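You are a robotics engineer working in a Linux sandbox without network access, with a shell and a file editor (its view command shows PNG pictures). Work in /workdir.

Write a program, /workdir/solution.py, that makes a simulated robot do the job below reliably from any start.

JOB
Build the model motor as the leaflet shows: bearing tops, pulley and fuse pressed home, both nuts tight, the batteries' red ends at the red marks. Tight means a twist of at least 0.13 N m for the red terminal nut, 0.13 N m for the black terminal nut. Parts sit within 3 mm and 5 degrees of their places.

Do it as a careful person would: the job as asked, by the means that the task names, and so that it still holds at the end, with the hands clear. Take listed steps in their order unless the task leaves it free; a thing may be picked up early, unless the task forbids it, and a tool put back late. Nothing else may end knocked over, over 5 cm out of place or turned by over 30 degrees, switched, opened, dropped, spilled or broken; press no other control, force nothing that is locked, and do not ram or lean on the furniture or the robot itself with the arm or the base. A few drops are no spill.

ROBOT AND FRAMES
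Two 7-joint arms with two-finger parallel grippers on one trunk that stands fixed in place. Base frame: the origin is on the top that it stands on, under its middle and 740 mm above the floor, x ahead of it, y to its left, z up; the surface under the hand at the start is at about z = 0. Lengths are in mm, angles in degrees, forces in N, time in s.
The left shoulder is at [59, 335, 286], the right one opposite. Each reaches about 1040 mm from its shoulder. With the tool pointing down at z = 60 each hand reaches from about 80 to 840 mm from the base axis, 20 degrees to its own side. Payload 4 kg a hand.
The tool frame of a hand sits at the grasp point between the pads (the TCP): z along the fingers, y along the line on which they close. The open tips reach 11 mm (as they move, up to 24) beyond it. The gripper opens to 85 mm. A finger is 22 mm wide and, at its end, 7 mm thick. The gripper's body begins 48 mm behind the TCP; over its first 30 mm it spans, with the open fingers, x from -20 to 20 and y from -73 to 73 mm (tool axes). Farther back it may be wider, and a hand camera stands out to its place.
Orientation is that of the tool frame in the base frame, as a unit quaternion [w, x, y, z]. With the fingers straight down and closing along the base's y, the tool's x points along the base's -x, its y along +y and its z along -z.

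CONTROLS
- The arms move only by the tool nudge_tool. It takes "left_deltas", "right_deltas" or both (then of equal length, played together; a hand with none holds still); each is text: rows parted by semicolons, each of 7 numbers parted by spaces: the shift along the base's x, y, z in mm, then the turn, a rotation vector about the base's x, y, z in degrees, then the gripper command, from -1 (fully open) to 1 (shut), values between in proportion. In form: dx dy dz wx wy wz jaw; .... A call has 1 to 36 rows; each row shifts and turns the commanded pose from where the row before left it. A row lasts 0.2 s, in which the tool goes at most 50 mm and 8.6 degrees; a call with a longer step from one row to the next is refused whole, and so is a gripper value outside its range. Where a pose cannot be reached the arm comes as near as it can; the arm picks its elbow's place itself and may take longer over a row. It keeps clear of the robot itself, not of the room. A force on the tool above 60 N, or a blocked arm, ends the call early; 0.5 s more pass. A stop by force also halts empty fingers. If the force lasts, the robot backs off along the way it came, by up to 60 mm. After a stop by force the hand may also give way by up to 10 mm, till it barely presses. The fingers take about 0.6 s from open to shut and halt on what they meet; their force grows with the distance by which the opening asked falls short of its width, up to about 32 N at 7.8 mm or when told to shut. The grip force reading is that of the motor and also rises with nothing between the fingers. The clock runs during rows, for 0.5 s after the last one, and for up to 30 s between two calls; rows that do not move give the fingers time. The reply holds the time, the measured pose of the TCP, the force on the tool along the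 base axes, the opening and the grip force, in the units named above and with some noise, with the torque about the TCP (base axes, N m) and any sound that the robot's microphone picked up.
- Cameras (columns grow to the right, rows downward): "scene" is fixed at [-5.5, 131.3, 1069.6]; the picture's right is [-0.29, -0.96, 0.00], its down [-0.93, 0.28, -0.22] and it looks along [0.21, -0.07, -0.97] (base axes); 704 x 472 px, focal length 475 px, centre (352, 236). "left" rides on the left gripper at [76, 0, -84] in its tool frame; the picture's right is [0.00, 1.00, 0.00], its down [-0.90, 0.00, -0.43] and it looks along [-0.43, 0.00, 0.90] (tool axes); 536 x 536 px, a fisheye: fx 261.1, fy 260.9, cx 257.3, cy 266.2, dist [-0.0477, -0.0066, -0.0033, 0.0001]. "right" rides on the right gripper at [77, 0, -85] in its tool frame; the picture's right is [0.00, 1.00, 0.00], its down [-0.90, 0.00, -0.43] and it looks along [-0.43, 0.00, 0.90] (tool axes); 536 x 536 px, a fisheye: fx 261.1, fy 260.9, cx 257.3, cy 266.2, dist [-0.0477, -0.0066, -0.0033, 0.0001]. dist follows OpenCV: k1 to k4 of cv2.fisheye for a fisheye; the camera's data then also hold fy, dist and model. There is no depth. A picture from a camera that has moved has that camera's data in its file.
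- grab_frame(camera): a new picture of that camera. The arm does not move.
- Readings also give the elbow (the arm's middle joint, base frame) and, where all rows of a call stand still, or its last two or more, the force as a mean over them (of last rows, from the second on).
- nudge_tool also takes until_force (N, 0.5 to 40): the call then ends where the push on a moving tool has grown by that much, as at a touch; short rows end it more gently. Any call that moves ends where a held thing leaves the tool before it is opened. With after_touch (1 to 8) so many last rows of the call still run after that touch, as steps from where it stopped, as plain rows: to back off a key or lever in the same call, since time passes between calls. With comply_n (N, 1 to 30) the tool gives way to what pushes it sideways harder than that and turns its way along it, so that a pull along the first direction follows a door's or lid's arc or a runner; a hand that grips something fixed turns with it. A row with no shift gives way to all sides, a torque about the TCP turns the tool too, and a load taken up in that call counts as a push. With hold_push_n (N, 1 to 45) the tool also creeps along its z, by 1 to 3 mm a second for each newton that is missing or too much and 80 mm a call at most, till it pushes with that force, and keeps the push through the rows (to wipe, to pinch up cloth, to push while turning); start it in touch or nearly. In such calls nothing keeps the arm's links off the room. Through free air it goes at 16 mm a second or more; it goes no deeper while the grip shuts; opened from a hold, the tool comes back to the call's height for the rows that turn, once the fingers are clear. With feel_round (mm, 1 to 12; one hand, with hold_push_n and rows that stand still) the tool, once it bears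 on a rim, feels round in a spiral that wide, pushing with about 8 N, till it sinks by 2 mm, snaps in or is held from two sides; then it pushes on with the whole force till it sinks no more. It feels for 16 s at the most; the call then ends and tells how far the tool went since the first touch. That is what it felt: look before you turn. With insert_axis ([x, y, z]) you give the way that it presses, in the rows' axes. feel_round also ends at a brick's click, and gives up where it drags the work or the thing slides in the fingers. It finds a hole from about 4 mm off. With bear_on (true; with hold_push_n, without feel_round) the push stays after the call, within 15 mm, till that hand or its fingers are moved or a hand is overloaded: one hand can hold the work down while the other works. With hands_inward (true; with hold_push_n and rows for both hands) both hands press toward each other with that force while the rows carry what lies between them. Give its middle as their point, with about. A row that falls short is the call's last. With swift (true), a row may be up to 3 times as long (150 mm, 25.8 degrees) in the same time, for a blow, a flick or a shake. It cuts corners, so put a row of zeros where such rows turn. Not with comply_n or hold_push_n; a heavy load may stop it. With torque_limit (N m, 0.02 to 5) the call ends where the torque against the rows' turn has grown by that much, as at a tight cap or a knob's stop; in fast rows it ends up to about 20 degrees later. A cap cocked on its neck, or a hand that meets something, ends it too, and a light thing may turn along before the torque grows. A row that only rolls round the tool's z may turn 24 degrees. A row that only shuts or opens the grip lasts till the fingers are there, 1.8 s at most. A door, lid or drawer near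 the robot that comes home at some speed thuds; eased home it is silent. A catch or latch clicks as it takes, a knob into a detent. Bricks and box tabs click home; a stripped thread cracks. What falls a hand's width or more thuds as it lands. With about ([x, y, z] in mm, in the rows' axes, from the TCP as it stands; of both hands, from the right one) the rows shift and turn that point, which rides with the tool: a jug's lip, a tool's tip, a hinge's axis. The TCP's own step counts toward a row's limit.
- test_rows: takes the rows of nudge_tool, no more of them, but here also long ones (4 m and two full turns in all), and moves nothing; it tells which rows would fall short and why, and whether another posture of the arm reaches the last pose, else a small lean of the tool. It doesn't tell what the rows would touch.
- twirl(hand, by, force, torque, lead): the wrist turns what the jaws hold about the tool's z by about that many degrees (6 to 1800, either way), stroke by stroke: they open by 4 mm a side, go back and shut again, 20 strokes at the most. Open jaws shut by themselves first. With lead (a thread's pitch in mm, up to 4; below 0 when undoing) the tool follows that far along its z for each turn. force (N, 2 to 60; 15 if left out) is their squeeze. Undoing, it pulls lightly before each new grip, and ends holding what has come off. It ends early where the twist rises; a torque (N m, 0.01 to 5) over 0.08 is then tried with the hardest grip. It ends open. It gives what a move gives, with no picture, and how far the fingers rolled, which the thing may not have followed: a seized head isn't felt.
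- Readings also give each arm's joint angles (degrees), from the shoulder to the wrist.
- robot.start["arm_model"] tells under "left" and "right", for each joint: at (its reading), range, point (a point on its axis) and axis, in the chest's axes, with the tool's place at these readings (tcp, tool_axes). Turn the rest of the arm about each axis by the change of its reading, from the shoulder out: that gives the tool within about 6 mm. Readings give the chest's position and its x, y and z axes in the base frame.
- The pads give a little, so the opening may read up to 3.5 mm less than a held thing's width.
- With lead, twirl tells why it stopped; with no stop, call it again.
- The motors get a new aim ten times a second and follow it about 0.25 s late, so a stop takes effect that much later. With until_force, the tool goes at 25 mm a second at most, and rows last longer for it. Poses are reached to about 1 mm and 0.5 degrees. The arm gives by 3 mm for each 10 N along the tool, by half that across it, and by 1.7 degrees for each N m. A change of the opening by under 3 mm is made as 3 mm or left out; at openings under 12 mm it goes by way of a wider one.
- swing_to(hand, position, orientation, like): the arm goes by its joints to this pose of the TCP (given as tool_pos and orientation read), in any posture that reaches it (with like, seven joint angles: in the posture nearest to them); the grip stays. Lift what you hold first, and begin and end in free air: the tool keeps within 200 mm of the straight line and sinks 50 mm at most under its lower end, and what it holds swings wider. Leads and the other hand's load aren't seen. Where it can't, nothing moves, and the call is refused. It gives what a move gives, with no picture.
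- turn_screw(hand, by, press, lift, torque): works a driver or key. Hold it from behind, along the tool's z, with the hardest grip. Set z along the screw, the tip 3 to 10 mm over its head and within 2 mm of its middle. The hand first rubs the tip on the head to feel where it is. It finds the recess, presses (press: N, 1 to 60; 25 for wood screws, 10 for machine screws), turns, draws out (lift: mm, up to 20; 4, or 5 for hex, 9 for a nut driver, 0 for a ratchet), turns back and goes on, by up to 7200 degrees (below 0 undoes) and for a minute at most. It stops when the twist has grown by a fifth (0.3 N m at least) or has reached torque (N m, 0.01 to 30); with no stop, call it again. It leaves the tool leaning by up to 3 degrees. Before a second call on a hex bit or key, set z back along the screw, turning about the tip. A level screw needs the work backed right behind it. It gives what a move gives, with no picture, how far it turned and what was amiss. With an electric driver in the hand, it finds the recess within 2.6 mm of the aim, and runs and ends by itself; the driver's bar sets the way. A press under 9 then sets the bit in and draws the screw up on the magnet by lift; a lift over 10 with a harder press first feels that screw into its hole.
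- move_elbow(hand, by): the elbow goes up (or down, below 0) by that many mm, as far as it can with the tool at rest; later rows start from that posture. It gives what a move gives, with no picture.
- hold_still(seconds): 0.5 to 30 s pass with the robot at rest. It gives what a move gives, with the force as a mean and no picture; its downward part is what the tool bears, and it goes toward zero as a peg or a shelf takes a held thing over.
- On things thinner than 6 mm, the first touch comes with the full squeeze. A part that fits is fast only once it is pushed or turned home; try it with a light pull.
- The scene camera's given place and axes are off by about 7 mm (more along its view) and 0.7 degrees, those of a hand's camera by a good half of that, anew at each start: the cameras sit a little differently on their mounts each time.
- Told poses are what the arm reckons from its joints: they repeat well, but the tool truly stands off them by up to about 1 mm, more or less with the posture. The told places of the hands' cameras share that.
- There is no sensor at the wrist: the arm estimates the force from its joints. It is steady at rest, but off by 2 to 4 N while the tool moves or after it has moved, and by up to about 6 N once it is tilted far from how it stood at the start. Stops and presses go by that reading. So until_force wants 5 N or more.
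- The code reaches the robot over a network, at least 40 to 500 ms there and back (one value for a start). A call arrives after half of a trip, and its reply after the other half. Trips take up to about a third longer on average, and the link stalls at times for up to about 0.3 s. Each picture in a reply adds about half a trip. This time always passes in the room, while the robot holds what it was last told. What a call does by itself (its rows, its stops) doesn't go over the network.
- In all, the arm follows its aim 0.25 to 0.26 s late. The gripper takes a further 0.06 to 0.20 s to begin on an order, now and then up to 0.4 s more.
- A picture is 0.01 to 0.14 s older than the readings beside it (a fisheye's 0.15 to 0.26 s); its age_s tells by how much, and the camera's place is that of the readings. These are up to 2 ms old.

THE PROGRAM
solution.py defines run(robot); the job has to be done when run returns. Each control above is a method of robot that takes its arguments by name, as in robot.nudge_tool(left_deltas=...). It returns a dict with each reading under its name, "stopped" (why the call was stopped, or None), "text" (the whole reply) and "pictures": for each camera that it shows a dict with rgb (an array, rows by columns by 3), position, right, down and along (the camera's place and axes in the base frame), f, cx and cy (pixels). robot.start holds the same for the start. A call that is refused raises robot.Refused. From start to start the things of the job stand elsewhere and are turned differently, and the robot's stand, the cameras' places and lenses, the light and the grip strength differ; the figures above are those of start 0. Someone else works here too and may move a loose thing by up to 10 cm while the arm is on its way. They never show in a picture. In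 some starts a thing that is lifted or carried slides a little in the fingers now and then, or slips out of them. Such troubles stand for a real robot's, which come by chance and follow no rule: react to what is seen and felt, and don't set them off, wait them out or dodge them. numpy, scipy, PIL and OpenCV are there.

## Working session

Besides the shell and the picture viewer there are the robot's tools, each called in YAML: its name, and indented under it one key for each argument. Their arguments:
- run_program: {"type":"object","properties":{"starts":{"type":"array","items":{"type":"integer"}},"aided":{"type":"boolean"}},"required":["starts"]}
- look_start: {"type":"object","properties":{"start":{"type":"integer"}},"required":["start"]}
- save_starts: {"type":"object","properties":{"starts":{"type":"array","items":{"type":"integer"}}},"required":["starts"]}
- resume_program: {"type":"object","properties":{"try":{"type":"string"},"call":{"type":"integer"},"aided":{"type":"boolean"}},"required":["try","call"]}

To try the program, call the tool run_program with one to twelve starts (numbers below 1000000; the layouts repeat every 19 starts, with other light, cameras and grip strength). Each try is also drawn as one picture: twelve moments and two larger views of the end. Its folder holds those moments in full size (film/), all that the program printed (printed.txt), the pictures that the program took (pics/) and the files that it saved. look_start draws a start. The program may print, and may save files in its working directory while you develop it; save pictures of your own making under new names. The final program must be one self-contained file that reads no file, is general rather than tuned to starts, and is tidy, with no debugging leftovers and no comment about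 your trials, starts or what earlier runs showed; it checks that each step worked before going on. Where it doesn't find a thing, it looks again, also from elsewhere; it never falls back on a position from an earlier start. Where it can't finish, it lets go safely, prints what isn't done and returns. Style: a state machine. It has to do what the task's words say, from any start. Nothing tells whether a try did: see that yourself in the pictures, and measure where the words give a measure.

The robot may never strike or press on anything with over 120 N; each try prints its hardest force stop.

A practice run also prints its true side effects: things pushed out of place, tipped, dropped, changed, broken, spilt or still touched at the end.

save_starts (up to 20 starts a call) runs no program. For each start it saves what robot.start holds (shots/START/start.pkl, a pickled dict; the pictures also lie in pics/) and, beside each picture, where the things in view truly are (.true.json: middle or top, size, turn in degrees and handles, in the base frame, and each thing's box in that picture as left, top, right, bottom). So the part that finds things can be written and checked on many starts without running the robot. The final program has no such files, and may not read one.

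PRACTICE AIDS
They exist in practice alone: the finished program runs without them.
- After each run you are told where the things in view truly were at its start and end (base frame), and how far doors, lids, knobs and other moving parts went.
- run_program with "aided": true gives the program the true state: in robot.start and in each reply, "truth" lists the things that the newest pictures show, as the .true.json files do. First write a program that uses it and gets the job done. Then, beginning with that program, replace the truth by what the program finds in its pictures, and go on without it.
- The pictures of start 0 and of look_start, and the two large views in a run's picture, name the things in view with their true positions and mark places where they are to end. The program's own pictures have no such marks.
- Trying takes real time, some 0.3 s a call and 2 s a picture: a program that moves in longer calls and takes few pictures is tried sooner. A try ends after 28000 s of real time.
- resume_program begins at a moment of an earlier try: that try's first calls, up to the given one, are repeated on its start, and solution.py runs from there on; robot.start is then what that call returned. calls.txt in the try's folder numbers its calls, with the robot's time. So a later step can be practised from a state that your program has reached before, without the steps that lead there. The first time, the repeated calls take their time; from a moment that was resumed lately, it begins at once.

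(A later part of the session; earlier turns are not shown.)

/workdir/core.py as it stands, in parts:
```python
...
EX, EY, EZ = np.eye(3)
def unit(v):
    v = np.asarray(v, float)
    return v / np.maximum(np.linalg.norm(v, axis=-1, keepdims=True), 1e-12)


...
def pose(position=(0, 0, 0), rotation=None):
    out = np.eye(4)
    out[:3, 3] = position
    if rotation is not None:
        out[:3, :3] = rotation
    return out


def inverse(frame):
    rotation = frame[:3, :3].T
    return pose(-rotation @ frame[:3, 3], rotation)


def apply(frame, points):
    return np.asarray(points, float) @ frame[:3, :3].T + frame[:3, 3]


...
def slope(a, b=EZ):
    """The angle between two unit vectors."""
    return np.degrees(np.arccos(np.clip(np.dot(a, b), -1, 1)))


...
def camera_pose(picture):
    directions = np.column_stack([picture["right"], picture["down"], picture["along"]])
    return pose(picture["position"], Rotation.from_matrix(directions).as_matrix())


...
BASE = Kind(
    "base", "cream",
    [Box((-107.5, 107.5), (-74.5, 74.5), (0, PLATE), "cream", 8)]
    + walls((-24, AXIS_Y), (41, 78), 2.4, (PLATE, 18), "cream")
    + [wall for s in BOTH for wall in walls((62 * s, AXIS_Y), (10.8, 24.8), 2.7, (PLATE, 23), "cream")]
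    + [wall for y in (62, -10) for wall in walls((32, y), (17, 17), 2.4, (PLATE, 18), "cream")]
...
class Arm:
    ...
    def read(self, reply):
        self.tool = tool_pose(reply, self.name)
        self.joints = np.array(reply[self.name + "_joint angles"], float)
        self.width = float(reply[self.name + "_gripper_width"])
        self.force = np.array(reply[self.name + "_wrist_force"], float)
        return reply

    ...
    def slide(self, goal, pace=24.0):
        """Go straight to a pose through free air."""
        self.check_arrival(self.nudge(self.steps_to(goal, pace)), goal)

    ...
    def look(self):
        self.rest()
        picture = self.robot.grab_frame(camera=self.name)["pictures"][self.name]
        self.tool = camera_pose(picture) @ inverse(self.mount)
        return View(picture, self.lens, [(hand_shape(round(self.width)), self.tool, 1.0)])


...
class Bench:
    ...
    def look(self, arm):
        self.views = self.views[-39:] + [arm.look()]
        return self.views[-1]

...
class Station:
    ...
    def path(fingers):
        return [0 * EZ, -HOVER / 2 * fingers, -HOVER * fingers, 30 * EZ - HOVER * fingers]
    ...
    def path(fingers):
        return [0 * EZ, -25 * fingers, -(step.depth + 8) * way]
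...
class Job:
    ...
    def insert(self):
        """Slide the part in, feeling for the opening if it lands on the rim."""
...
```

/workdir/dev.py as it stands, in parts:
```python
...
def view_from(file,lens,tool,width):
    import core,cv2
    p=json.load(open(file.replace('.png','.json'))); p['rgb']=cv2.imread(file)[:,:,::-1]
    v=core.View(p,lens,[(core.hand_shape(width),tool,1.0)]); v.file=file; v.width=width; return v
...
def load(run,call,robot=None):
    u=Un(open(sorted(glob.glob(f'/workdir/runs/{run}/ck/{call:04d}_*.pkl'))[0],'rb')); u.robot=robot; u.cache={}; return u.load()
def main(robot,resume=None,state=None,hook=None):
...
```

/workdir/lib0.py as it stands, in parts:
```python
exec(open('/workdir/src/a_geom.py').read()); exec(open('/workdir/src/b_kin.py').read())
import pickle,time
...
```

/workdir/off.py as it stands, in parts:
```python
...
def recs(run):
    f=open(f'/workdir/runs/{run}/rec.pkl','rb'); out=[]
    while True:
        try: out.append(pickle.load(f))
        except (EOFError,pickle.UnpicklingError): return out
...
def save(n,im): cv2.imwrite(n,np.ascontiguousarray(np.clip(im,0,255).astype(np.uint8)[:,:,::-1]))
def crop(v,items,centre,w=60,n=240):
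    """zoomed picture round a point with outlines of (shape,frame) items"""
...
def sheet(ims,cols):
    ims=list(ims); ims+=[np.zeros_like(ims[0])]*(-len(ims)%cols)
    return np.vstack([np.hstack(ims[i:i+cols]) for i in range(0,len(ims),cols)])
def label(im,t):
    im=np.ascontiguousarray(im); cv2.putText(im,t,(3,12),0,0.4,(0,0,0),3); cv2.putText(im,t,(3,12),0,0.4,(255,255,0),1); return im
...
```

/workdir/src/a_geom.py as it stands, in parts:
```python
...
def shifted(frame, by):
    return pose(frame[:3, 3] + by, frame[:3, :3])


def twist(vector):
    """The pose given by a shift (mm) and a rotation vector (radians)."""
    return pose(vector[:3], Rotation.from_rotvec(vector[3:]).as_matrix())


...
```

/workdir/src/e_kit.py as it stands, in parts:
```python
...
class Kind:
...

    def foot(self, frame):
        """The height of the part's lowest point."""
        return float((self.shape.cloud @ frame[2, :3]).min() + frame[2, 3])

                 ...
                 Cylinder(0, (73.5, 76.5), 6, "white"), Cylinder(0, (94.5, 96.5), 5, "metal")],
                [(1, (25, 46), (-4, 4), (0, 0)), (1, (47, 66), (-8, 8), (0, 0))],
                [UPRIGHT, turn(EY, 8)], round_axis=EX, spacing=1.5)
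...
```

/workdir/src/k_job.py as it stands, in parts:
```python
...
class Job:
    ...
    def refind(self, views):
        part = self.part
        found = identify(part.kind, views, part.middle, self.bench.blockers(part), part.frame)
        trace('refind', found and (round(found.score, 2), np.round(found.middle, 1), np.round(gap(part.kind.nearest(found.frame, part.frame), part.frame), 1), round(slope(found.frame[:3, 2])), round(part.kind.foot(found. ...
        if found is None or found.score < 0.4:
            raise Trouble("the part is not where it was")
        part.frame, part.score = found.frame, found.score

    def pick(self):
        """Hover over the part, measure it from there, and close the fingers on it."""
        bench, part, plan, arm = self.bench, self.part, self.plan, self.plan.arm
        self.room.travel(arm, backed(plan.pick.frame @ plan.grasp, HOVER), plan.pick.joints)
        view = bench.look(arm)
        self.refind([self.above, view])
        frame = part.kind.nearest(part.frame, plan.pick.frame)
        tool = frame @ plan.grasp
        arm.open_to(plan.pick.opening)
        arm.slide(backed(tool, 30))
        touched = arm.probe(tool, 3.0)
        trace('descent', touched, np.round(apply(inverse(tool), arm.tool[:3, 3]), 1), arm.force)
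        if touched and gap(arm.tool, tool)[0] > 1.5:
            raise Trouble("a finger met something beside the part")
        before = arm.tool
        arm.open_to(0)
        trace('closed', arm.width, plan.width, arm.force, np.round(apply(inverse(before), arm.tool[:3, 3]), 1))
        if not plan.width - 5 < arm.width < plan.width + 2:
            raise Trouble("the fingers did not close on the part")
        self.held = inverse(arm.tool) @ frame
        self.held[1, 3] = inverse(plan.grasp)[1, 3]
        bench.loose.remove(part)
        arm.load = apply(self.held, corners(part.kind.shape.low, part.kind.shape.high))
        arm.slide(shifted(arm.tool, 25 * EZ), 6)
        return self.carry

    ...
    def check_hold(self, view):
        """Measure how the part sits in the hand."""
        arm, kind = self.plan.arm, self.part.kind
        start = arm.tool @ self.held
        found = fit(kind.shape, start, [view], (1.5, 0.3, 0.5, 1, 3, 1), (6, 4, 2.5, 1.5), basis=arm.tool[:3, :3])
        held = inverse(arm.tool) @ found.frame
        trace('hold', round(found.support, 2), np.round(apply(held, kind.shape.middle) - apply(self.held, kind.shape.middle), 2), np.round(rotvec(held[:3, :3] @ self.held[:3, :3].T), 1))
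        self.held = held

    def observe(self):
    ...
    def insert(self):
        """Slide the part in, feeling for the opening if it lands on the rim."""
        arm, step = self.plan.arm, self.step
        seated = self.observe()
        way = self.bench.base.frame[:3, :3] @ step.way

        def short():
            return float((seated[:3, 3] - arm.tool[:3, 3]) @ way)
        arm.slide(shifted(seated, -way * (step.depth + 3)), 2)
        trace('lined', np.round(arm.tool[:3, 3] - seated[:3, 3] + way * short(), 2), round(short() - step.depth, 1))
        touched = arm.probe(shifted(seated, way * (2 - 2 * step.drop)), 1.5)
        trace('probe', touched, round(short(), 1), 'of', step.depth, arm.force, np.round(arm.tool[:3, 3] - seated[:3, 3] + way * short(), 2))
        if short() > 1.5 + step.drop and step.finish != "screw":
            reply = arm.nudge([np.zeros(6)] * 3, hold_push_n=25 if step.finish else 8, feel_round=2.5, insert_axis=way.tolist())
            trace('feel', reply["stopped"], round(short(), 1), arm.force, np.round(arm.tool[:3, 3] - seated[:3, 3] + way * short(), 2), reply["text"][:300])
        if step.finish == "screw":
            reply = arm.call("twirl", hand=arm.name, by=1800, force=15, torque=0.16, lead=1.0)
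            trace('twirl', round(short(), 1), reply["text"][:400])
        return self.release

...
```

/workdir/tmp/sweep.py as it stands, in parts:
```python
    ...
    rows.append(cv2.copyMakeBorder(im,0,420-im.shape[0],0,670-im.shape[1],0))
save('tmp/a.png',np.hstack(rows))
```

```bash
cd /workdir; cat dev.py build.py off.py py truth.py; ls runs; ls start0/pics
```

```text
import sys,pickle,time,json,os,glob,traceback,io,zlib
import numpy as np
class Rec:
    """robot wrapper that records every call"""
    def __init__(s,robot,n=0):
        s._r=robot; s.start=robot.start; s.Refused=robot.Refused; s.n=n; s.f=open('log.txt','w'); s.rec=open('rec.pkl','wb'); s.t0=time.time(); s.last=robot.start
        pickle.dump(('start',{},robot.start),s.rec)
    def log(s,*a):
        with np.printoptions(suppress=True,precision=2,legacy='1.25'): print(f'[{s.n} {time.time()-s.t0:.0f}s]',*a,file=s.f,flush=True)
    def __getattr__(s,name):
        if name.startswith('_'): raise AttributeError(name)
        def f(**k):
            try: r=getattr(s._r,name)(**k)
            except s.Refused as e:
                s.log('REFUSED',name,e); pickle.dump((name,k,('refused',str(e))),s.rec); raise
            s.n+=1
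            q=r
            if r.get('pictures'): q=dict(r,pictures={c:dict(p,rgb=None) for c,p in r['pictures'].items()})
            pickle.dump((name,k,q,s.n),s.rec); s.rec.flush(); s.last=r
            return r
        return f
def kinds():
    import core
    return {k.name:k for k in vars(core).values() if isinstance(k,core.Kind)}
class Pk(pickle.Pickler):
    def persistent_id(s,o):
        import core
        if isinstance(o,Rec): return ('robot',)
        if isinstance(o,core.Kind): return ('kind',o.name)
        if isinstance(o,core.Step): return ('step',o.name)
        if isinstance(o,core.View): return ('view',o.file,o.lens,o.blockers[0][1],o.width)
def view_from(file,lens,tool,width):
    import core,cv2
    p=json.load(open(file.replace('.png','.json'))); p['rgb']=cv2.imread(file)[:,:,::-1]
    v=core.View(p,lens,[(core.hand_shape(width),tool,1.0)]); v.file=file; v.width=width; return v
class Un(pickle.Unpickler):
    def persistent_load(s,p):
        import core
        if p[0]=='robot': return s.robot
        if p[0]=='kind': return kinds()[p[1]]
        if p[0]=='step': return core.STEP[p[1]]
        if p[1] not in s.cache: s.cache[p[1]]=view_from(*p[1:])
        return s.cache[p[1]]
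def load(run,call,robot=None):
    u=Un(open(sorted(glob.glob(f'/workdir/runs/{run}/ck/{call:04d}_*.pkl'))[0],'rb')); u.robot=robot; u.cache={}; return u.load()
def main(robot,resume=None,state=None,hook=None):
    import core
    r=Rec(robot,resume[1] if resume else 0); os.makedirs('ck',exist_ok=True); os.makedirs('v',exist_ok=True); count=[0]
    look=core.Arm.look
    def look2(arm):
        import cv2
        v=look(arm); v.width=round(arm.width); v.file=os.path.abspath(f'v/{r.n:04d}.png'); p=r.last['pictures'][arm.name]
        cv2.imwrite(v.file,np.ascontiguousarray(p['rgb'][:,:,::-1])); json.dump({k:np.asarray(x).tolist() for k,x in p.items() if k!='rgb'},open(v.file.replace('.png','.json'),'w')); return v
    core.Arm.look=look2
    def trace(*a):
        if a[0]=='state':
            job,st=a[1:]; count[0]+=1
            Pk(open(f'ck/{r.n:04d}_{count[0]:03d}.pkl','wb')).dump((job,st.__name__)); r.log('==',st.__name__,job.step and job.step.name)
            if hook: hook(job,st,r)
        else: r.log(*a)
    core.trace=trace
    try:
        if resume:
            job,name=load(*resume,r)
            for arm in job.arms: arm.read(robot.start) if arm.name+'_tool_pos' in robot.start else None
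            st=state(job,r) if state else getattr(job,name)
        else: job=core.Job(r); st=job.survey
        job.run(st)
    except StopIteration: r.log('stopped by hook')
    except Exception: r.log(traceback.format_exc()); print('EXCEPTION')
def records(run):
    f=open(glob.glob(f'/workdir/runs/{run}*/rec.pkl')[0],'rb'); out=[]
    while True:
        try: out.append(pickle.load(f))
        except (EOFError,pickle.UnpicklingError): return out
import glob,re,sys
def text(): return ''.join(open(f).read() for f in sorted(glob.glob('/workdir/src/*.py')))
def final(): return re.sub(r'(?m)^ *trace\(.*\n','',text())
if __name__=='__main__':
    t=text()+'\n\ndef trace(*a): pass\n'
    if t!=open('/workdir/core.py').read(): open('/workdir/core.py','w').write(t)
    print(len(t.splitlines()),'lines')
"""offline helpers"""
import sys,glob,pickle,time,os; sys.path.insert(0,'/workdir')
from core import *
import core
from dev import records
from truth import things,KEY
RUNS=[os.path.basename(d) for d in sorted(glob.glob('/workdir/runs/009_*')+glob.glob('/workdir/runs/010_*'))]
KINDS={'yoke':YOKE,'red magnet':RED_MAGNET,'blue magnet':BLUE_MAGNET,'post':POST,'armature':ARMATURE,'holder':HOLDER,'battery':BATTERY,'top':TOP,'pulley':PULLEY,'red nut':RED_NUT,'black nut':BLACK_NUT}
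def recs(run):
    f=open(f'/workdir/runs/{run}/rec.pkl','rb'); out=[]
    while True:
        try: out.append(pickle.load(f))
        except (EOFError,pickle.UnpicklingError): return out
def views(run,with_start=False):
    R=recs(run); st=R[0][2]; lens={n:Lens() for n in ('left','right','scene')}; out=[]; last=st
    mount={n:inverse(tool_pose(st,n))@camera_pose(st['pictures'][n]) for n in ('left','right')}
    for i,(name,k,r) in enumerate(R):
        if not isinstance(r,dict): continue
        if 'left_gripper_width' in r: last=r
        if name=='start' and not with_start: continue
        for cam,p in (r.get('pictures') or {}).items():
            if cam=='scene': v=View(p,lens[cam])
            else: v=View(p,lens[cam],[(hand_shape(round(last[cam+'_gripper_width'])),camera_pose(p)@inverse(mount[cam]),1.0)])
            v.name=cam; v.call=i; out.append(v)
    return out
def true_frame(t):
    if t['name']=='motor base': return pose((*t['centre'][:2],0),turn(EZ,t['yaw']))
    k=KINDS[KEY[t['name']]]; R=turn(EZ,t['yaw'])
    return pose(np.array(t['centre'])-R@k.shape.middle,R)
def save(n,im): cv2.imwrite(n,np.ascontiguousarray(np.clip(im,0,255).astype(np.uint8)[:,:,::-1]))
def crop(v,items,centre,w=60,n=240):
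    """zoomed picture round a point with outlines of (shape,frame) items"""
    c=v.project(np.array(centre,float)); half=w/2*v.focal[0]/np.linalg.norm(np.array(centre)-v.eye); s=n/2/half
    M=np.array([[s,0,n/2-s*c[0]],[0,s,n/2-s*c[1]]]); im=cv2.warpAffine(v.image,M,(n,n),flags=cv2.INTER_CUBIC).clip(0,255).astype(np.uint8)
    for j,(shape,frame) in enumerate(items):
        p=Contour(shape,frame,v).point
        if len(p):
            for q in (v.project(apply(frame,p))-c)*s+n/2: cv2.circle(im,(int(q[0]*16),int(q[1]*16)),10,[(255,0,255),(0,255,255),(255,255,0)][j%3],-1,cv2.LINE_AA,4)
    return im
def sheet(ims,cols):
    ims=list(ims); ims+=[np.zeros_like(ims[0])]*(-len(ims)%cols)
    return np.vstack([np.hstack(ims[i:i+cols]) for i in range(0,len(ims),cols)])
def label(im,t):
    im=np.ascontiguousarray(im); cv2.putText(im,t,(3,12),0,0.4,(0,0,0),3); cv2.putText(im,t,(3,12),0,0.4,(255,255,0),1); return im
def cviews(run):
    HE=pickle.load(open('/workdir/tmp/he.pkl','rb')); V=[v for v in views(run,True) if v.name!='scene']
    for v in V: v.lens.correction=HE[run,v.name]
    return V,HE[run,'left','base']
R10=[r for r in RUNS if r.startswith('010')]
#!/bin/bash
cd /workdir && python build.py >/dev/null && PYTHONPATH=$PYTHONPATH:/workdir OMP_NUM_THREADS=1 OPENBLAS_NUM_THREADS=1 python "$@"
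import json,glob
KEY={'motor base':'base','steel yoke':'yoke','red magnet':'red magnet','blue magnet':'blue magnet','bearing post':'post','wound armature':'armature','brush holder':'holder','fat green battery':'battery','bearing top':'top','orange pulley':'pulley','red terminal nut':'red nut','black terminal nut':'black nut'}
def things(s):
    out=[]
    for f in sorted(glob.glob(f'/workdir/shots/{s%19}/pics/*.true.json')):
        for t in json.load(open(f))['things']:
            if not any(t['name']==o['name'] and t['centre']==o['centre'] for o in out): out.append(t)
    return out
002_start1
003_start1
004_start1
005_start17
006_start17
007_start17
008_start17
009_start0
009_start3
009_start6
009_start9
010_start19
010_start20
010_start21
010_start22
010_start23
010_start24
010_start26
010_start27
010_start29
010_start30
010_start31
010_start32
011_start20
011_start21
011_start32
000_left.json
000_left.png
000_right.json
000_right.png
000_scene.json
000_scene.png
```

View /workdir/start0/pics/000_scene.png

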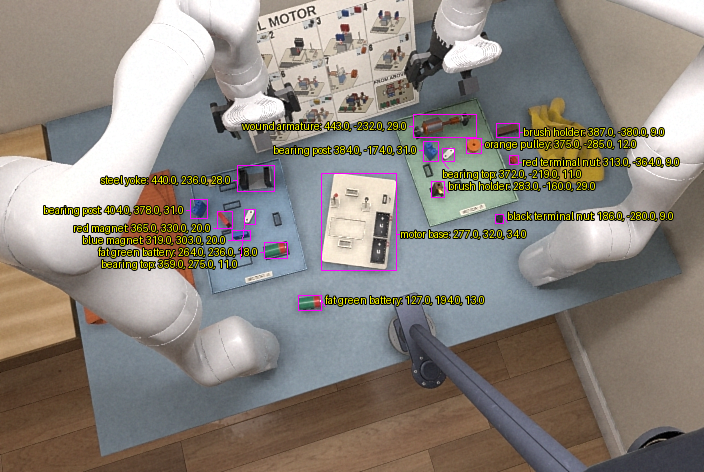

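```bash
cd /workdir; python - <<'E'
s=open('src/a_geom.py').read()
s=s.replace('''def twist(vector):''','''def backed(tool, distance):
    return shifted(tool, -distance * tool[:3, 2])


def twist(vector):''')
open('src/a_geom.py','w').write(s)
E
python build.py; cat runs/011_start20/log.txt | cut -c1-250; ls runs/011_start20 runs/011_start20/ck; tail -5 runs/011_start20/calls.txt | cut -c1-200; cat solution.py
```

```text
1976 lines
[0 0s] == survey None
[72 68s] == take_stock None
[72 68s] stock [('brush holder', 0.53, array([ 284., -160.,   30.]))] []
[82 77s] stock [] []
[82 77s] == choose None
[82 78s] plan yoke ('left', 0.7, 17.499999999999996, 31.499999999999996, [1, 0], array([-0. , 29.6, 39.1]))
[82 78s] == sight yoke
[87 81s] refind (0.6, array([434.4, 219.1,  27.3]), array([0.9, 0.3]), 0, 4.5)
[87 81s] plan yoke ('left', 0.68, 17.499999999999996, 31.499999999999996, [0, 0], array([-0. , 29.6, 39.1]))
[87 81s] == pick yoke
[87 81s] Traceback (most recent call last):
  File "/workdir/dev.py", line 68, in main
    job.run(st)
    ~~~~~~~^^^^
  File "/workdir/core.py", line 1784, in run
    state = state()
  File "/workdir/core.py", line 1871, in pick
    self.room.travel(arm, backed(plan.pick.frame @ plan.grasp, HOVER), plan.pick.joints)
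                          ^^^^^^
NameError: name 'backed' is not defined

runs/011_start20:
calls.txt
ck
film
film.png
log.txt
pics
printed.txt
rec.pkl
solution.py
v

runs/011_start20/ck:
0000_001.pkl
0072_002.pkl
0082_003.pkl
0082_004.pkl
0087_005.pkl
83 179.5 s nudge_tool
84 184.3 s swing_to
85 185.3 s nudge_tool
86 186.5 s hold_still
87 186.7 s grab_frame
import sys; sys.path.insert(0,'/workdir')
import dev
def run(robot): dev.main(robot)
```

```bash
cd /workdir; cat > solution.py <<'E'
import sys; sys.path.insert(0,'/workdir')
import dev
def run(robot): dev.main(robot, resume=('011_start20',87))
E
```

```text
(no output)
```

resume_program:
  try: "011_start20"
  call: 87
  aided: true

```text
start 20: the program ran to its end; ended at 515 s after 162 calls; force stops 0; side effects: mt armature is still touched; picture: runs/012_start20/film.png
truly, at the start (base frame, mm): motor base middle [270.0, 41.0, 34.0], turned 167.0 degrees; steel yoke middle [434.0, 219.0, 28.0], turned -90.0 degrees; red magnet middle [305.0, 206.0, 20.0], turned -69.0 degrees; blue magnet middle [389.0, 372.0, 20.0], turned -5.0 degrees; bearing post middle [478.0, 273.0, 31.0], turned 84.0 degrees; bearing post middle [392.0, -223.0, 31.0], turned -109.0 degrees; wound armature middle [443.0, -232.0, 29.0], turned -97.0 degrees; brush holder middle [283.0, -160.0, 29.0], turned -90.0 degrees; brush holder middle [290.0, -329.0, 29.0], turned -18.0 degrees; fat green battery middle [83.0, 217.0, 13.0], turned 107.0 degrees; fat green battery middle [148.0, 254.0, 13.0], turned -8.0 degrees; bearing top middle [339.0, 263.0, 11.0], turned 150.0 degrees; bearing top middle [394.0, -169.0, 11.0], turned -85.0 degrees; orange pulley middle [389.0, -318.0, 12.0], turned 75.0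 degrees; red terminal nut middle [310.0, -275.0, 12.0], turned -90.0 degrees; black terminal nut middle [239.0, -246.0, 12.0], turned 160.0 degrees
truly, at the end (base frame, mm): motor base middle [271.0, 40.0, 34.0], turned 168.0 degrees; steel yoke middle [289.0, 9.0, 37.0], turned -12.0 degrees; red magnet middle [283.0, -18.0, 58.0], turned 168.0 degrees; blue magnet middle [295.0, 37.0, 58.0], turned -12.0 degrees; bearing post middle [205.0, 28.0, 41.0], turned -12.0 degrees; bearing post middle [326.0, 2.0, 41.0], turned -13.0 degrees; wound armature middle [444.0, -232.0, 29.0], turned -179.0 degrees; brush holder middle [283.0, -160.0, 29.0], turned -90.0 degrees; brush holder middle [290.0, -329.0, 29.0], turned -18.0 degrees; fat green battery middle [83.0, 217.0, 13.0], turned 107.0 degrees; fat green battery middle [148.0, 254.0, 13.0], turned -8.0 degrees; bearing top middle [339.0, 263.0, 11.0], turned 150.0 degrees; bearing top middle [394.0, -169.0, 11.0], turned -85.0 degrees; orange pulley middle [389.0, -318.0, 12.0], turned 75.0 degrees; red terminal nut middle [310.0, -275.0, 12.0], turned -90.0 degrees; black terminal nut middle [239.0, -246.0, 12.0], turned 160.0 degrees
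armature: a finger met something beside the part
```

```bash
cd /workdir; cat runs/012_start20/log.txt | cut -c1-260
```

```text
[87 0s] == pick yoke
[92 3s] refind (0.62, array([434.3, 219. ,  27.4]), array([0.2, 0.4]), 0, 4.7)
[95 5s] descent False [-0.1  0.4  0.4] [-1.4  2.2 -0.9]
[96 6s] closed 17.7 17.499999999999996 [-1.3  2.3 -0.6] [-0.   0.  -0.1]
[97 6s] == carry yoke
[101 12s] hold 0.56 [-0.63 -0.23 -0.13] [-0.1  0.5 -0. ]
[101 12s] base [-0.13  0.09 -0.25] [ 0.11 -0.02  0.16]
[102 13s] == insert yoke
[104 14s] hold 0.64 [0.12 0.04 0.03] [-0.3  0.1 -0.5]
[104 14s] base [-0.13 -0.47  0.79] [-0.18  0.16 -0.08]
[105 15s] lined [ 0.12  0.44 -0.  ] 2.6
[106 16s] probe True -0.2 of 4.0 [-4.1  1.9  0.6] [ 0.03  0.34 -0.  ]
[106 16s] == release yoke
[111 18s] placed 0.62 [-0.29  0.29 -0.24] [-0.1  0.3  0.3]
[111 18s] == choose yoke
[111 19s] plan red magnet ('right', 0.4, 10.0, 24.0, [0, 0], array([-0. ,  0. , 46.2]))
[111 19s] == sight red magnet
[118 24s] refind (0.84, array([303.9, 206.3,  17.7]), array([3. , 2.8]), 3, 2.3)
[118 24s] plan red magnet ('right', 0.57, 10.0, 24.0, [3, 0], array([-0. ,  0. , 46.2]))
[118 24s] == pick red magnet
[123 28s] refind (0.78, array([305.4, 205.9,  21.8]), array([4.8, 3.2]), 1, 6.8)
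[126 29s] descent False [ 0.5 -0.   1.5] [0.7 1.  0.4]
[127 30s] closed 9.9 10.0 [-0.2  1.   1.9] [ 0.1  0.1 -1.1]
[128 31s] == carry red magnet
[132 35s] hold 0.79 [-0.13 -0.14  0.17] [ 0.9 -2.5 -0.5]
[132 35s] base [-0.02  0.26  0.24] [ 0.1   0.11 -0.23]
[133 36s] == insert red magnet
[135 37s] hold 0.81 [-0.03 -0.01  0.07] [ 0.2 -1.5 -0. ]
[135 37s] base [ 0.36 -0.48  0.69] [-0.12  0.06  0.09]
[136 38s] lined [-0.91  0.61  0.  ] 3.1
[137 39s] probe True 2.9 of 9.3 [-3.4  2.2  0. ] [-1.19 -0.18  0.  ]
[138 44s] feel stopped in row 3 (right hand): it sank and bears again, or is held from two sides; the commanded pose is now the measured one 1.9 [1.  0.1 0.9] [-0.79  1.82 -0.  ] time_s: 284.8
left_tool_pos: [326.0, 470.3, 330.2]
left_orientation: [0.0, 1.0, 0.001, 0.001]
left_wrist_force: [-0.8, 0.7, -0.6]
left_mean force: [-0.77, 0.67, -0.54]
left_ft_torque: [-0.07, -0.06, -0.06]
left_gripper_width: 85.3
left_grasp_force: 0.1
left_joint angles: [-13.0, -1.4, 14.8, 103.6, 0
[138 44s] == release red magnet
[143 46s] placed 0.59 [0.63 0.16 0.16] [-0.2  0.4 -0.4]
[143 46s] == choose red magnet
[143 46s] plan blue magnet ('left', 0.42, 10.0, 24.0, [1, 0], array([-0. ,  0. , 46.2]))
[143 46s] == sight blue magnet
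[149 50s] refind (0.84, array([388.8, 372.5,  16.4]), array([4.6, 1.1]), 1, 1.3)
[149 51s] plan blue magnet ('left', 0.43, 10.0, 24.0, [1, 0], array([-0. ,  0. , 46.2]))
[149 51s] == pick blue magnet
[154 53s] refind (0.83, array([389.1, 372.1,  19.2]), array([2.9, 0.3]), 0, 4.1)
[157 54s] descent False [ 0.2 -0.4 -0. ] [-1.1  1.7  0.3]
[158 55s] closed 9.9 10.0 [-1.   2.1  0.5] [ 0.1 -0.1 -0.1]
[159 56s] == carry blue magnet
[163 59s] hold 0.8 [ 0.42 -0.12  0.26] [-0.2 -1.6 -0.4]
[163 59s] base [ 0.18  0.57 -1.11] [0.01 0.23 0.29]
[164 60s] == insert blue magnet
[166 61s] hold 0.79 [0.25 0.   0.12] [-0.1 -2.6 -0.1]
[166 61s] base [-0.08 -0.2   0.47] [-0.06 -0.04 -0.03]
[167 62s] lined [-1.26 -0.15  0.  ] 3.0
[168 63s] probe True 3.0 of 9.3 [-3.6 -0.3  3.2] [-0.64  0.25  0.  ]
[169 73s] feel None 2.6 [-2.3  5.9  6.9] [ 0.06 -1.05  0.  ] time_s: 347.7
left_tool_pos: [292.8, 36.1, 91.6]
left_orientation: [-0.003, 0.993, -0.109, 0.04]
left_wrist_force: [-2.3, 5.9, 6.9]
left_mean force: [-3.83, 1.98, 7.82]
left_ft_torque: [0.03, -0.33, 0.22]
left_gripper_width: 9.9
left_grasp_force: 32.0
left_joint angles: [55.4, 26.3, 1.4, 120.4, 5.8,
[169 73s] == release blue magnet
[174 76s] placed 0.82 [ 0.28  0.62 -0.08] [-0.2  0.3  0.1]
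[174 76s] == choose blue magnet
[174 76s] plan bearing post ('left', 0.62, 14.0, 28.0, [1, 0], array([ 0. , -0. , 48.2]))
[174 77s] plan bearing post ('left', 0.42, 14.0, 28.0, [1, 0], array([ 0. , -0. , 48.2]))
[174 77s] == sight rear post
[179 81s] refind (0.73, array([ 393.2, -222.3,   32.1]), array([3. , 4.1]), 3, 5.3)
[179 81s] plan bearing post ('left', 0.5, 14.0, 28.0, [3, 0], array([ 0. , -0. , 48.2]))
[179 81s] == pick rear post
[184 85s] refind (0.73, array([ 392.9, -222.8,   32.1]), array([1.5, 2. ]), 1, 5.5)
[187 87s] descent False [-0.1  0.1 -0.1] [-3.3  1.6  0.9]
[188 88s] closed 14.0 14.0 [-3.3  1.4  1. ] [ 0.  -0.  -0.2]
[189 89s] == carry rear post
[193 94s] hold 0.55 [ 0.77 -0.18  0.25] [-0.2 -1.9  0.1]
[193 94s] base [-0.41  0.11 -0.5 ] [-0.03 -0.13  0.  ]
[194 95s] == insert rear post
[196 97s] hold 0.42 [ 2.3  -0.23  0.24] [ 0.2  1.1 -0.5]
[196 97s] base [ 0.04 -0.39  0.43] [ 0.03 -0.14 -0.04]
[197 97s] lined [-0.6  -0.51 -0.  ] 3.6
[198 98s] probe True 12.6 of 9.0 [-2.7  1.2  0.5] [-0.9  -0.31 -0.  ]
[199 101s] feel stopped in row 3 (left hand): it sank and bears again, or is held from two sides; the commanded pose is now the measured one 3.2 [-1.   0.6  1.9] [0.35 4.29 0.  ] time_s: 409.1
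left_tool_pos: [326.2, 2.2, 66.5]
left_orientation: [0.0, 0.782, 0.623, 0.004]
left_wrist_force: [-1.0, 0.6, 1.9]
left_mean force: [-2.39, 1.44, 6.18]
left_ft_torque: [0.02, -0.09, 0.12]
left_gripper_width: 14.0
left_grasp_force: 32.8
left_joint angles: [51.6, 34.7, 0.6, 109.7, 0.4, 35
[199 101s] == release rear post
[204 103s] placed 0.66 [ 0.2   0.06 -0.05] [ 0.5 -0.4 -0.3]
[204 103s] == choose rear post
[204 103s] plan bearing post ('left', 0.63, 14.0, 28.0, [1, 0], array([ 0. , -0. , 48.2]))
[204 103s] == sight front post
[209 106s] refind (0.86, array([478.3, 272.8,  31.1]), array([2.3, 1.3]), 0, 4.6)
[209 106s] plan bearing post ('left', 0.59, 14.0, 28.0, [0, 0], array([ 0. , -0. , 48.2]))
[209 106s] == pick front post
[215 111s] refind (0.79, array([477.8, 272.9,  32.4]), array([1.4, 0.4]), 0, 5.9)
[218 113s] descent False [ 0.3 -0.   0.4] [-0.6  0.7  1.9]
[219 113s] closed 14.0 14.0 [-0.5  0.7  2.3] [-0.2  0.  -0.3]
[220 114s] == carry front post
[224 124s] hold 0.6 [ 0.48 -0.1   0.08] [ 0.1 -2.7 -0. ]
[224 124s] base [ 0.07  0.81 -0.41] [0.19 0.18 0.04]
[225 125s] == insert front post
[227 126s] hold 0.45 [ 1.43 -0.05  0.17] [-0.1  4.5 -0.2]
[227 126s] base [ 0.12 -0.16  0.22] [-0.09 -0.05  0.  ]
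[228 126s] lined [ 0.24 -0.9  -0.  ] 3.0
[229 127s] probe True 10.1 of 9.0 [-1.9  0.9  1.9] [ 0.04 -0.71 -0.  ]
[230 131s] feel stopped in row 3 (left hand): it sank and bears again, or is held from two sides; the commanded pose is now the measured one 1.5 [-2.1  1.6  0.7] [-1.07  2.68  0.  ] time_s: 481.1
left_tool_pos: [204.5, 29.6, 63.9]
left_orientation: [0.012, 0.779, 0.627, -0.006]
left_wrist_force: [-2.1, 1.6, 0.7]
left_mean force: [-2.67, 1.95, 7.46]
left_ft_torque: [-0.17, -0.52, 0.0]
left_gripper_width: 14.0
left_grasp_force: 33.3
left_joint angles: [64.3, 27.5, 0.8, 127.8, -1.
[230 131s] == release front post
[235 133s] placed 0.76 [0.36 0.22 0.08] [ 0.4 -0.3  0.1]
[235 133s] == choose front post
[235 133s] plan armature ('right', 0.91, 8.0, 22.0, [0, 0], array([33.4,  0. , 17.7]))
[235 133s] == sight armature
[241 139s] refind (0.67, array([ 442.9, -232.1,   29.7]), array([1.2, 0.7]), 1, 11.0)
[241 139s] plan armature ('right', 0.91, 8.0, 22.0, [1, 0], array([33.4,  0. , 17.7]))
[241 139s] == pick armature
[246 142s] refind (0.68, array([ 443. , -232.1,   30.2]), array([0.3, 0.2]), 1, 11.4)
[249 143s] descent True [  0.7   0.1 -12. ] [-1.1  0.4  5.8]
[249 143s] TROUBLE a finger met something beside the part
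```

View /workdir/runs/012_start20/film.png

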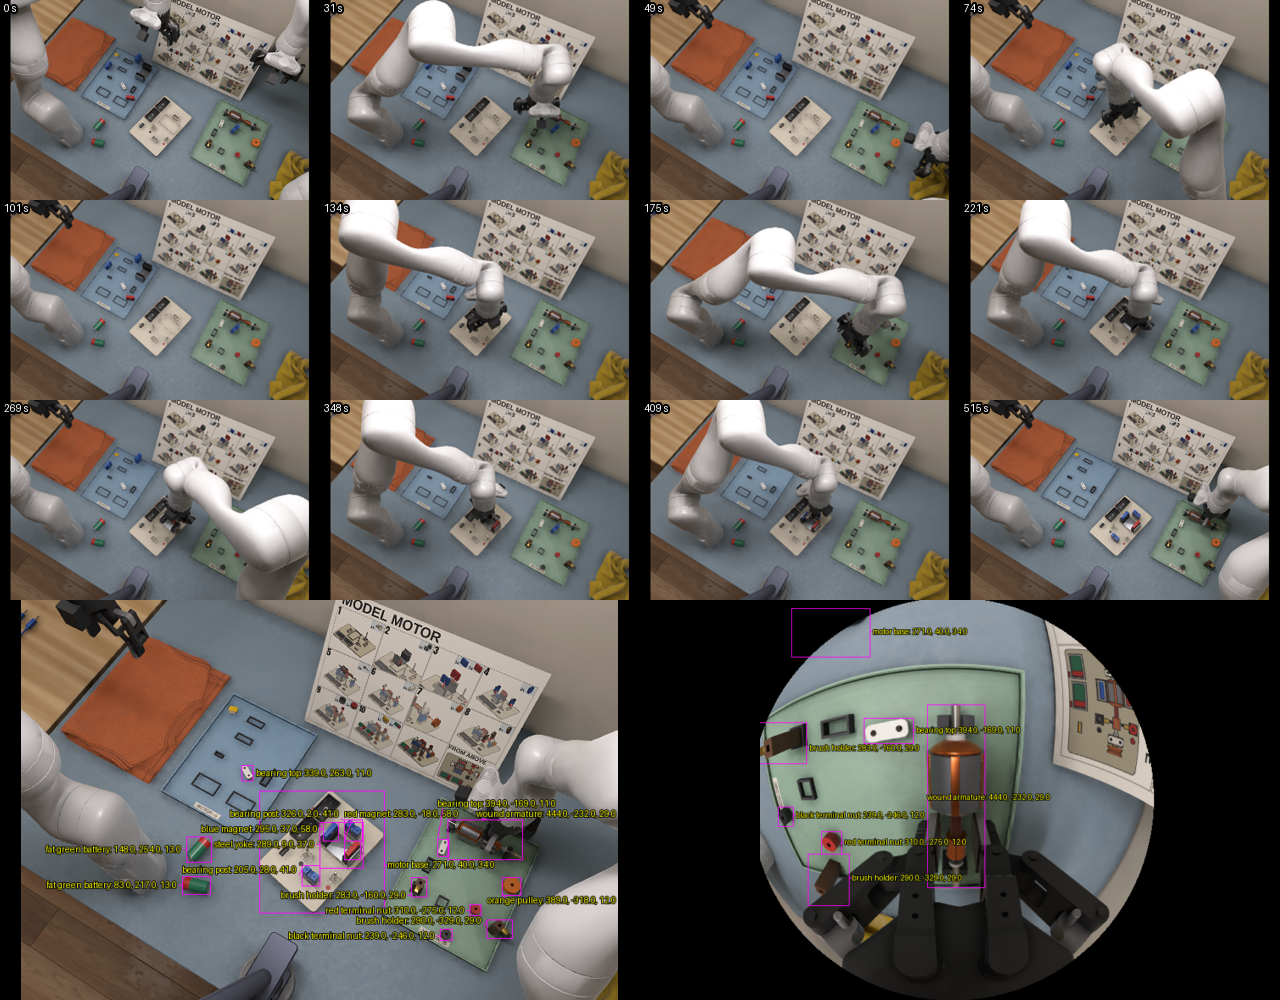

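```bash
cd /workdir; cat > tmp/hold.py <<'E'
from off import *
import dev,json
run=sys.argv[1]; ims=[]
for call in map(int,sys.argv[2:]):
    # checkpoint at start of insert state; view taken 2 calls later
    job,name=dev.load(run,call); arm=job.plan.arm; kind=job.part.kind
    f=f'/workdir/runs/{run}/v/{call+2:04d}.png'; p=json.load(open(f.replace('.png','.json')))
    tool=camera_pose(p)@inverse(arm.mount); v=dev.view_from(f,arm.lens,tool,round(arm.width))
    prior=tool@inverse(job.plan.grasp)
    ims.append(label(crop(v,[],apply(prior,kind.shape.middle),110,480),f'{call} {job.step.name}'))
    ims.append(crop(v,[(kind.shape,prior),(kind.shape,tool@job.held),(BASE.shape,job.bench.base.frame)],apply(prior,kind.shape.middle),110,480))
save('tmp/a.png',sheet(ims,4))
E
./py tmp/hold.py 012_start20 133 164 194 225
```

```text
(no output)
```

View /workdir/tmp/a.png

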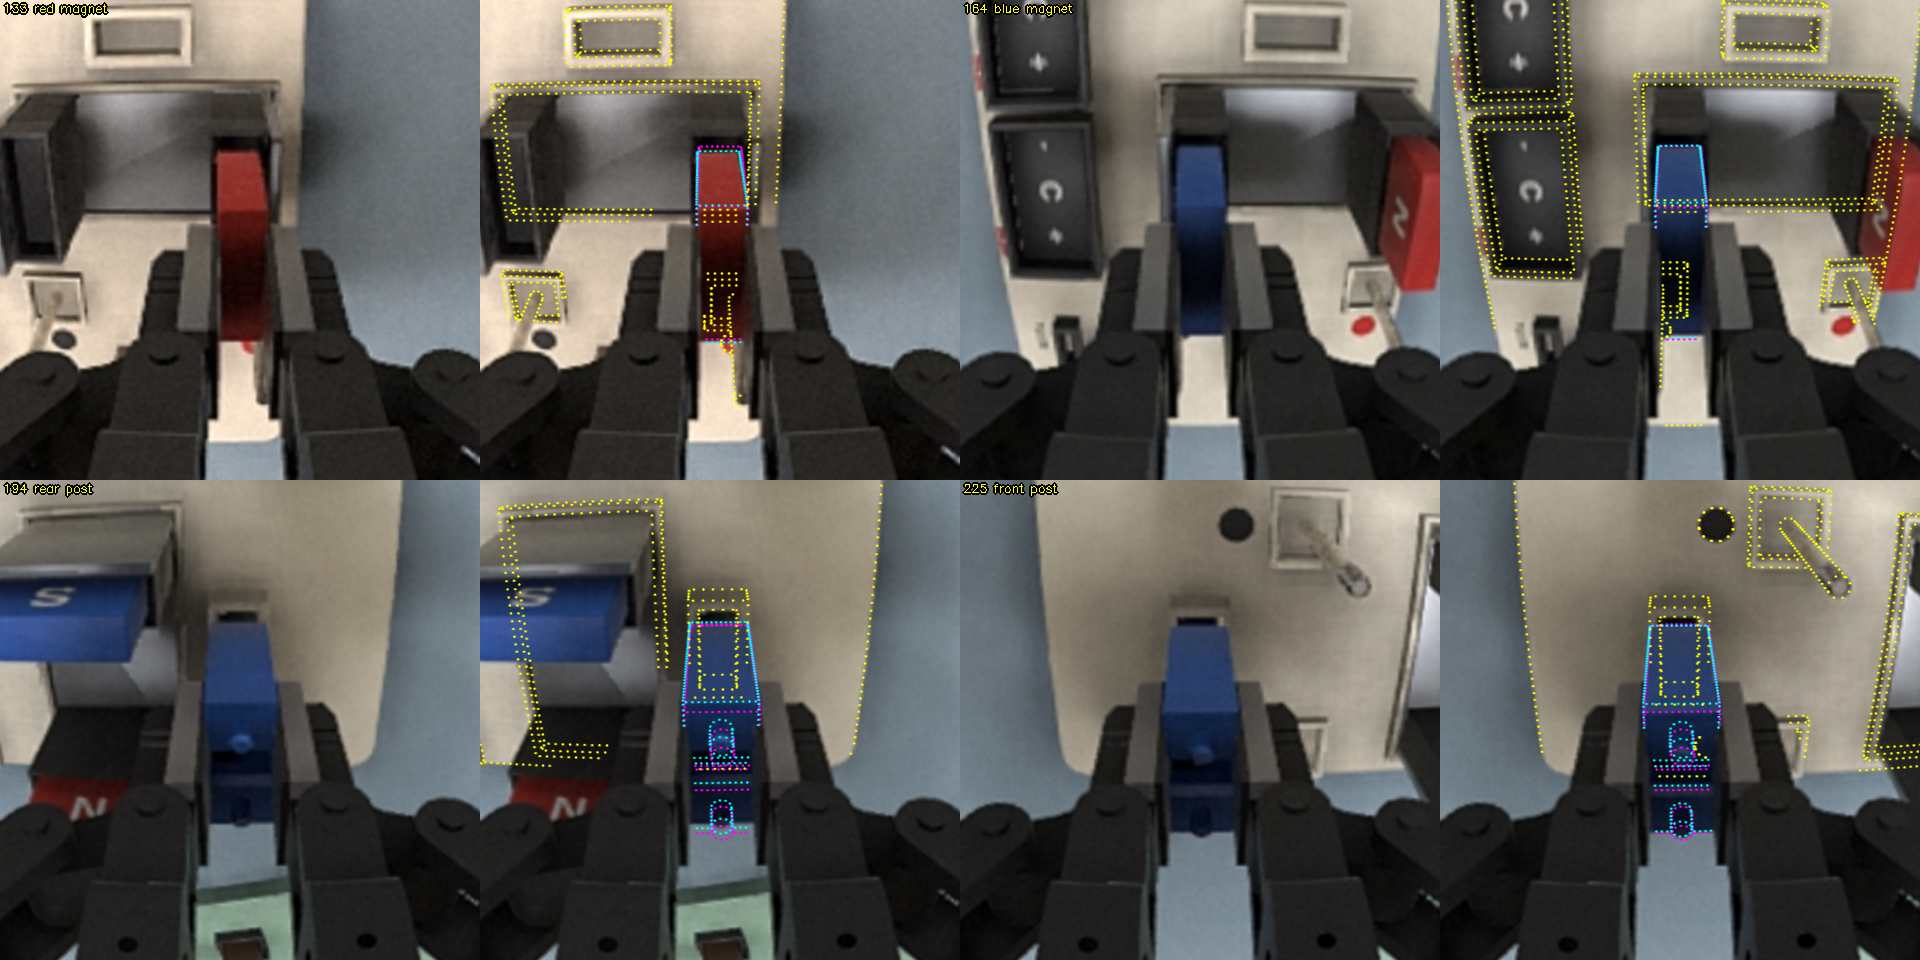

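```bash
cd /workdir; python - <<'E'
import re
s=open('src/e_kit.py').read()
s=s.replace('''[(1, (25, 46), (-4, 4), (0, 0)), (1, (47, 66), (-8, 8), (0, 0))],''','''[(1, (46.2, 66.2), (-7.9, 7.9), (0, 0))],''')
s=s.replace('''    def foot(self, frame):''','''    def steadied(self, frame):
        """The frame with any slight lean taken out."""
        lean = frame[2, :3]
        if self.round_axis is not None and abs(lean @ self.round_axis) < 0.7:
            upward = unit(lean - self.round_axis * (lean @ self.round_axis))
        else:
            upward = np.round(0.7 * lean)
        if not upward.any() or slope(lean, upward) > 6:
            return frame
        middle = pose(self.shape.middle)
        return frame @ middle @ twist(np.r_[0, 0, 0, np.cross(upward, lean)]) @ inverse(middle)

    def foot(self, frame):''')
open('src/e_kit.py','w').write(s)
s=open('src/k_job.py').read()
s=s.replace("        part.frame, part.score = found.frame, found.score","        part.frame, part.score = part.kind.steadied(found.frame), found.score")
s=s.replace("        self.held = held\n","")
s=s.replace("        arm.slide(shifted(arm.tool, 25 * EZ), 6)\n","        bench.look(arm)\n        arm.slide(shifted(arm.tool, 25 * EZ), 6)\n")
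s=s.replace("if short() > 1.5 + step.drop and","if short() > 2.0 + step.drop and")
s=s.replace('reply["text"][:300])','reply.get("sound"))')
open('src/k_job.py','w').write(s)
E
python build.py; tail -3 runs/012_start20/calls.txt; cat > solution.py <<'E'
import sys; sys.path.insert(0,'/workdir')
import dev
def run(robot): dev.main(robot, resume=('012_start20',235))
E
./py - <<'E'
from off import *
R=recs('012_start20'); 
for r in R:
    if len(r)>3 and r[3]==199: print(r[1]); print({k:v for k,v in r[2].items() if k!='text'}); print(r[2]['text'][-600:])
E
```

```text
1988 lines
247 511.6 s nudge_tool
248 512.4 s nudge_tool
249 514.8 s nudge_tool
{'left_deltas': '0.000 0.000 0.000 0.000 0.000 0.000 1.000; 0.000 0.000 0.000 0.000 0.000 0.000 1.000; 0.000 0.000 0.000 0.000 0.000 0.000 1.000', 'hold_push_n': 8, 'feel_round': 2.5, 'insert_axis': [0.004321066415380595, 0.0007309482024046319, -0.9999903970037712]}
{'stopped': 'stopped in row 3 (left hand): it sank and bears again, or is held from two sides; the commanded pose is now the measured one', 'time_s': 409.1, 'left_tool_pos': [326.2, 2.2, 66.5], 'left_orientation': [0.0, 0.782, 0.623, 0.004], 'left_wrist_force': [-1.0, 0.6, 1.9], 'left_mean force': [-2.39, 1.44, 6.18], 'left_ft_torque': [0.02, -0.09, 0.12], 'left_gripper_width': 14.0, 'left_grasp_force': 32.8, 'left_joint angles': [51.6, 34.7, 0.6, 109.7, 0.4, 35.6, -128.5], 'left_elbow': [212.9, 146.1, 631.8], 'right_tool_pos': [325.6, -470.3, 329.9], 'right_orientation': [0.0, 1.0, 0.001, 0.002], 'right_wrist_force': [-0.2, 0.7, -0.6], 'right_mean force': [-0.18, 0.7, -0.64], 'right_ft_torque': [-0.16, -0.09, 0.13], 'right_gripper_width': 85.3, 'right_grasp_force': 0.0, 'right_joint angles': [-16.9, -1.4, 11.1, 103.7, 0.1, 77.5, 28.0], 'right_elbow': [50.0, -333.0, 706.9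], "left joints allow a turn about the tool's z of": [360.0, -110.0], 'the left tool went since the first touch': [0.4, 4.3, -9.3], 'chest position': [0.3, 0.1, 285.9], 'chest axes': [[1.0, 0.0, 0.0], [0.0, 1.0, 0.0], [0.0, 0.0, 1.0]], 'stopped in row 3 (left hand)': 'it sank and bears again, or is held from two sides; the commanded pose is now the measured one', 'truth': [{'name': 'motor base', 'centre': [271.0, 40.0, 34.0], 'size': [216.0, 150.0, 67.0], 'yaw': 168.0, 'tilt': 0, 'foot_top_z': [0.0, 67.0]}, {'name': 'steel yoke', 'centre': [289.0, 9.0, 37.0], 'size': [40.0, 77.0, 45.0], 'yaw': -12.0, 'tilt': 0, 'foot_top_z': [14.0, 59.0]}, {'name': 'red magnet', 'centre': [283.0, -18.0, 58.0], 'size': [34.0, 10.0, 30.0], 'yaw': 168.0, 'tilt': 0, 'foot_top_z': [43.0, 73.0]}, {'name': 'blue magnet', 'centre': [295.0, 36.0, 58.0], 'size': [34.0, 10.0, 30.0], 'yaw': -12.0, 'tilt': 0, 'foot_top_z': [43.0, 73.0]}, {'name': 'bearing post', 'centre': [478.0, 273.0, 31.0], 'size': [14.0, 32.0, 53.0], 'yaw': 84.0, 'tilt': 0, 'foot_top_z': [5.0, 58.0]}, {'name': 'bearing post', 'centre': [326.0, 2.0, 41.0], 'size': [14.0, 32.0, 53.0], 'yaw': -13.0, 'tilt': 0, 'foot_top_z': [15.0, 68.0]}, {'name': 'wound armature', 'centre': [443.0, -232.0, 29.0], 'size': [38.0, 38.0, 158.0], 'yaw': -97.0, 'tilt': 90, 'foot_top_z': [10.0, 48.0]}, {'name': 'brush holder', 'centre': [283.0, -160.0, 29.0], 'size': [16.0, 35.0, 48.0], 'yaw': -90.0, 'tilt': 0, 'foot_top_z': [5.0, 53.0]}, {'name': 'brush holder', 'centre': [290.0, -329.0, 29.0], 'size': [16.0, 35.0, 48.0], 'yaw': -18.0, 'tilt': 0, 'foot_top_z': [5.0, 53.0]}, {'name': 'fat green battery', 'centre': [83.0, 217.0, 13.0], 'size': [50.0, 26.0, 26.0], 'yaw': 107.0, 'tilt': 0, 'foot_top_z': [0.0, 26.0]}, {'name': 'fat green battery', 'centre': [148.0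, 254.0, 13.0], 'size': [50.0, 26.0, 26.0], 'yaw': -8.0, 'tilt': 0, 'foot_top_z': [0.0, 26.0]}, {'name': 'bearing top', 'centre': [339.0, 263.0, 11.0], 'size': [13.0, 32.0, 12.0], 'yaw': 150.0, 'tilt': 0, 'foot_top_z': [5.0, 17.0]}, {'name': 'bearing top', 'centre': [394.0, -169.0, 11.0], 'size': [13.0, 32.0, 12.0], 'yaw': -85.0, 'tilt': 0, 'foot_top_z': [5.0, 17.0]}, {'name': 'orange pulley', 'centre': [389.0, -318.0, 12.0], 'size': [31.0, 33.0, 13.0], 'yaw': 75.0, 'tilt': 0, 'foot_top_z': [5.0, 18.0]}, {'name': 'red terminal nut', 'centre': [310.0, -275.0, 12.0], 'size': [18.0, 19.0, 14.0], 'yaw': -90.0, 'tilt': 0, 'foot_top_z': [5.0, 19.0]}, {'name': 'black terminal nut', 'centre': [239.0, -246.0, 12.0], 'size': [18.0, 19.0, 14.0], 'yaw': 160.0, 'tilt': 0, 'foot_top_z': [5.0, 19.0]}], 'pictures': {}}
wrist_force: [-0.2, 0.7, -0.6]
right_mean force: [-0.18, 0.7, -0.64]
right_ft_torque: [-0.16, -0.09, 0.13]
right_gripper_width: 85.3
right_grasp_force: 0.0
right_joint angles: [-16.9, -1.4, 11.1, 103.7, 0.1, 77.5, 28.0]
right_elbow: [50.0, -333.0, 706.9]
left joints allow a turn about the tool's z of: [360.0, -110.0]
the left tool went since the first touch: [0.4, 4.3, -9.3]
chest position: [0.3, 0.1, 285.9]
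chest axes: [[1.0, 0.0, 0.0], [0.0, 1.0, 0.0], [0.0, 0.0, 1.0]]
stopped in row 3 (left hand): it sank and bears again, or is held from two sides; the commanded pose is now the measured one
```

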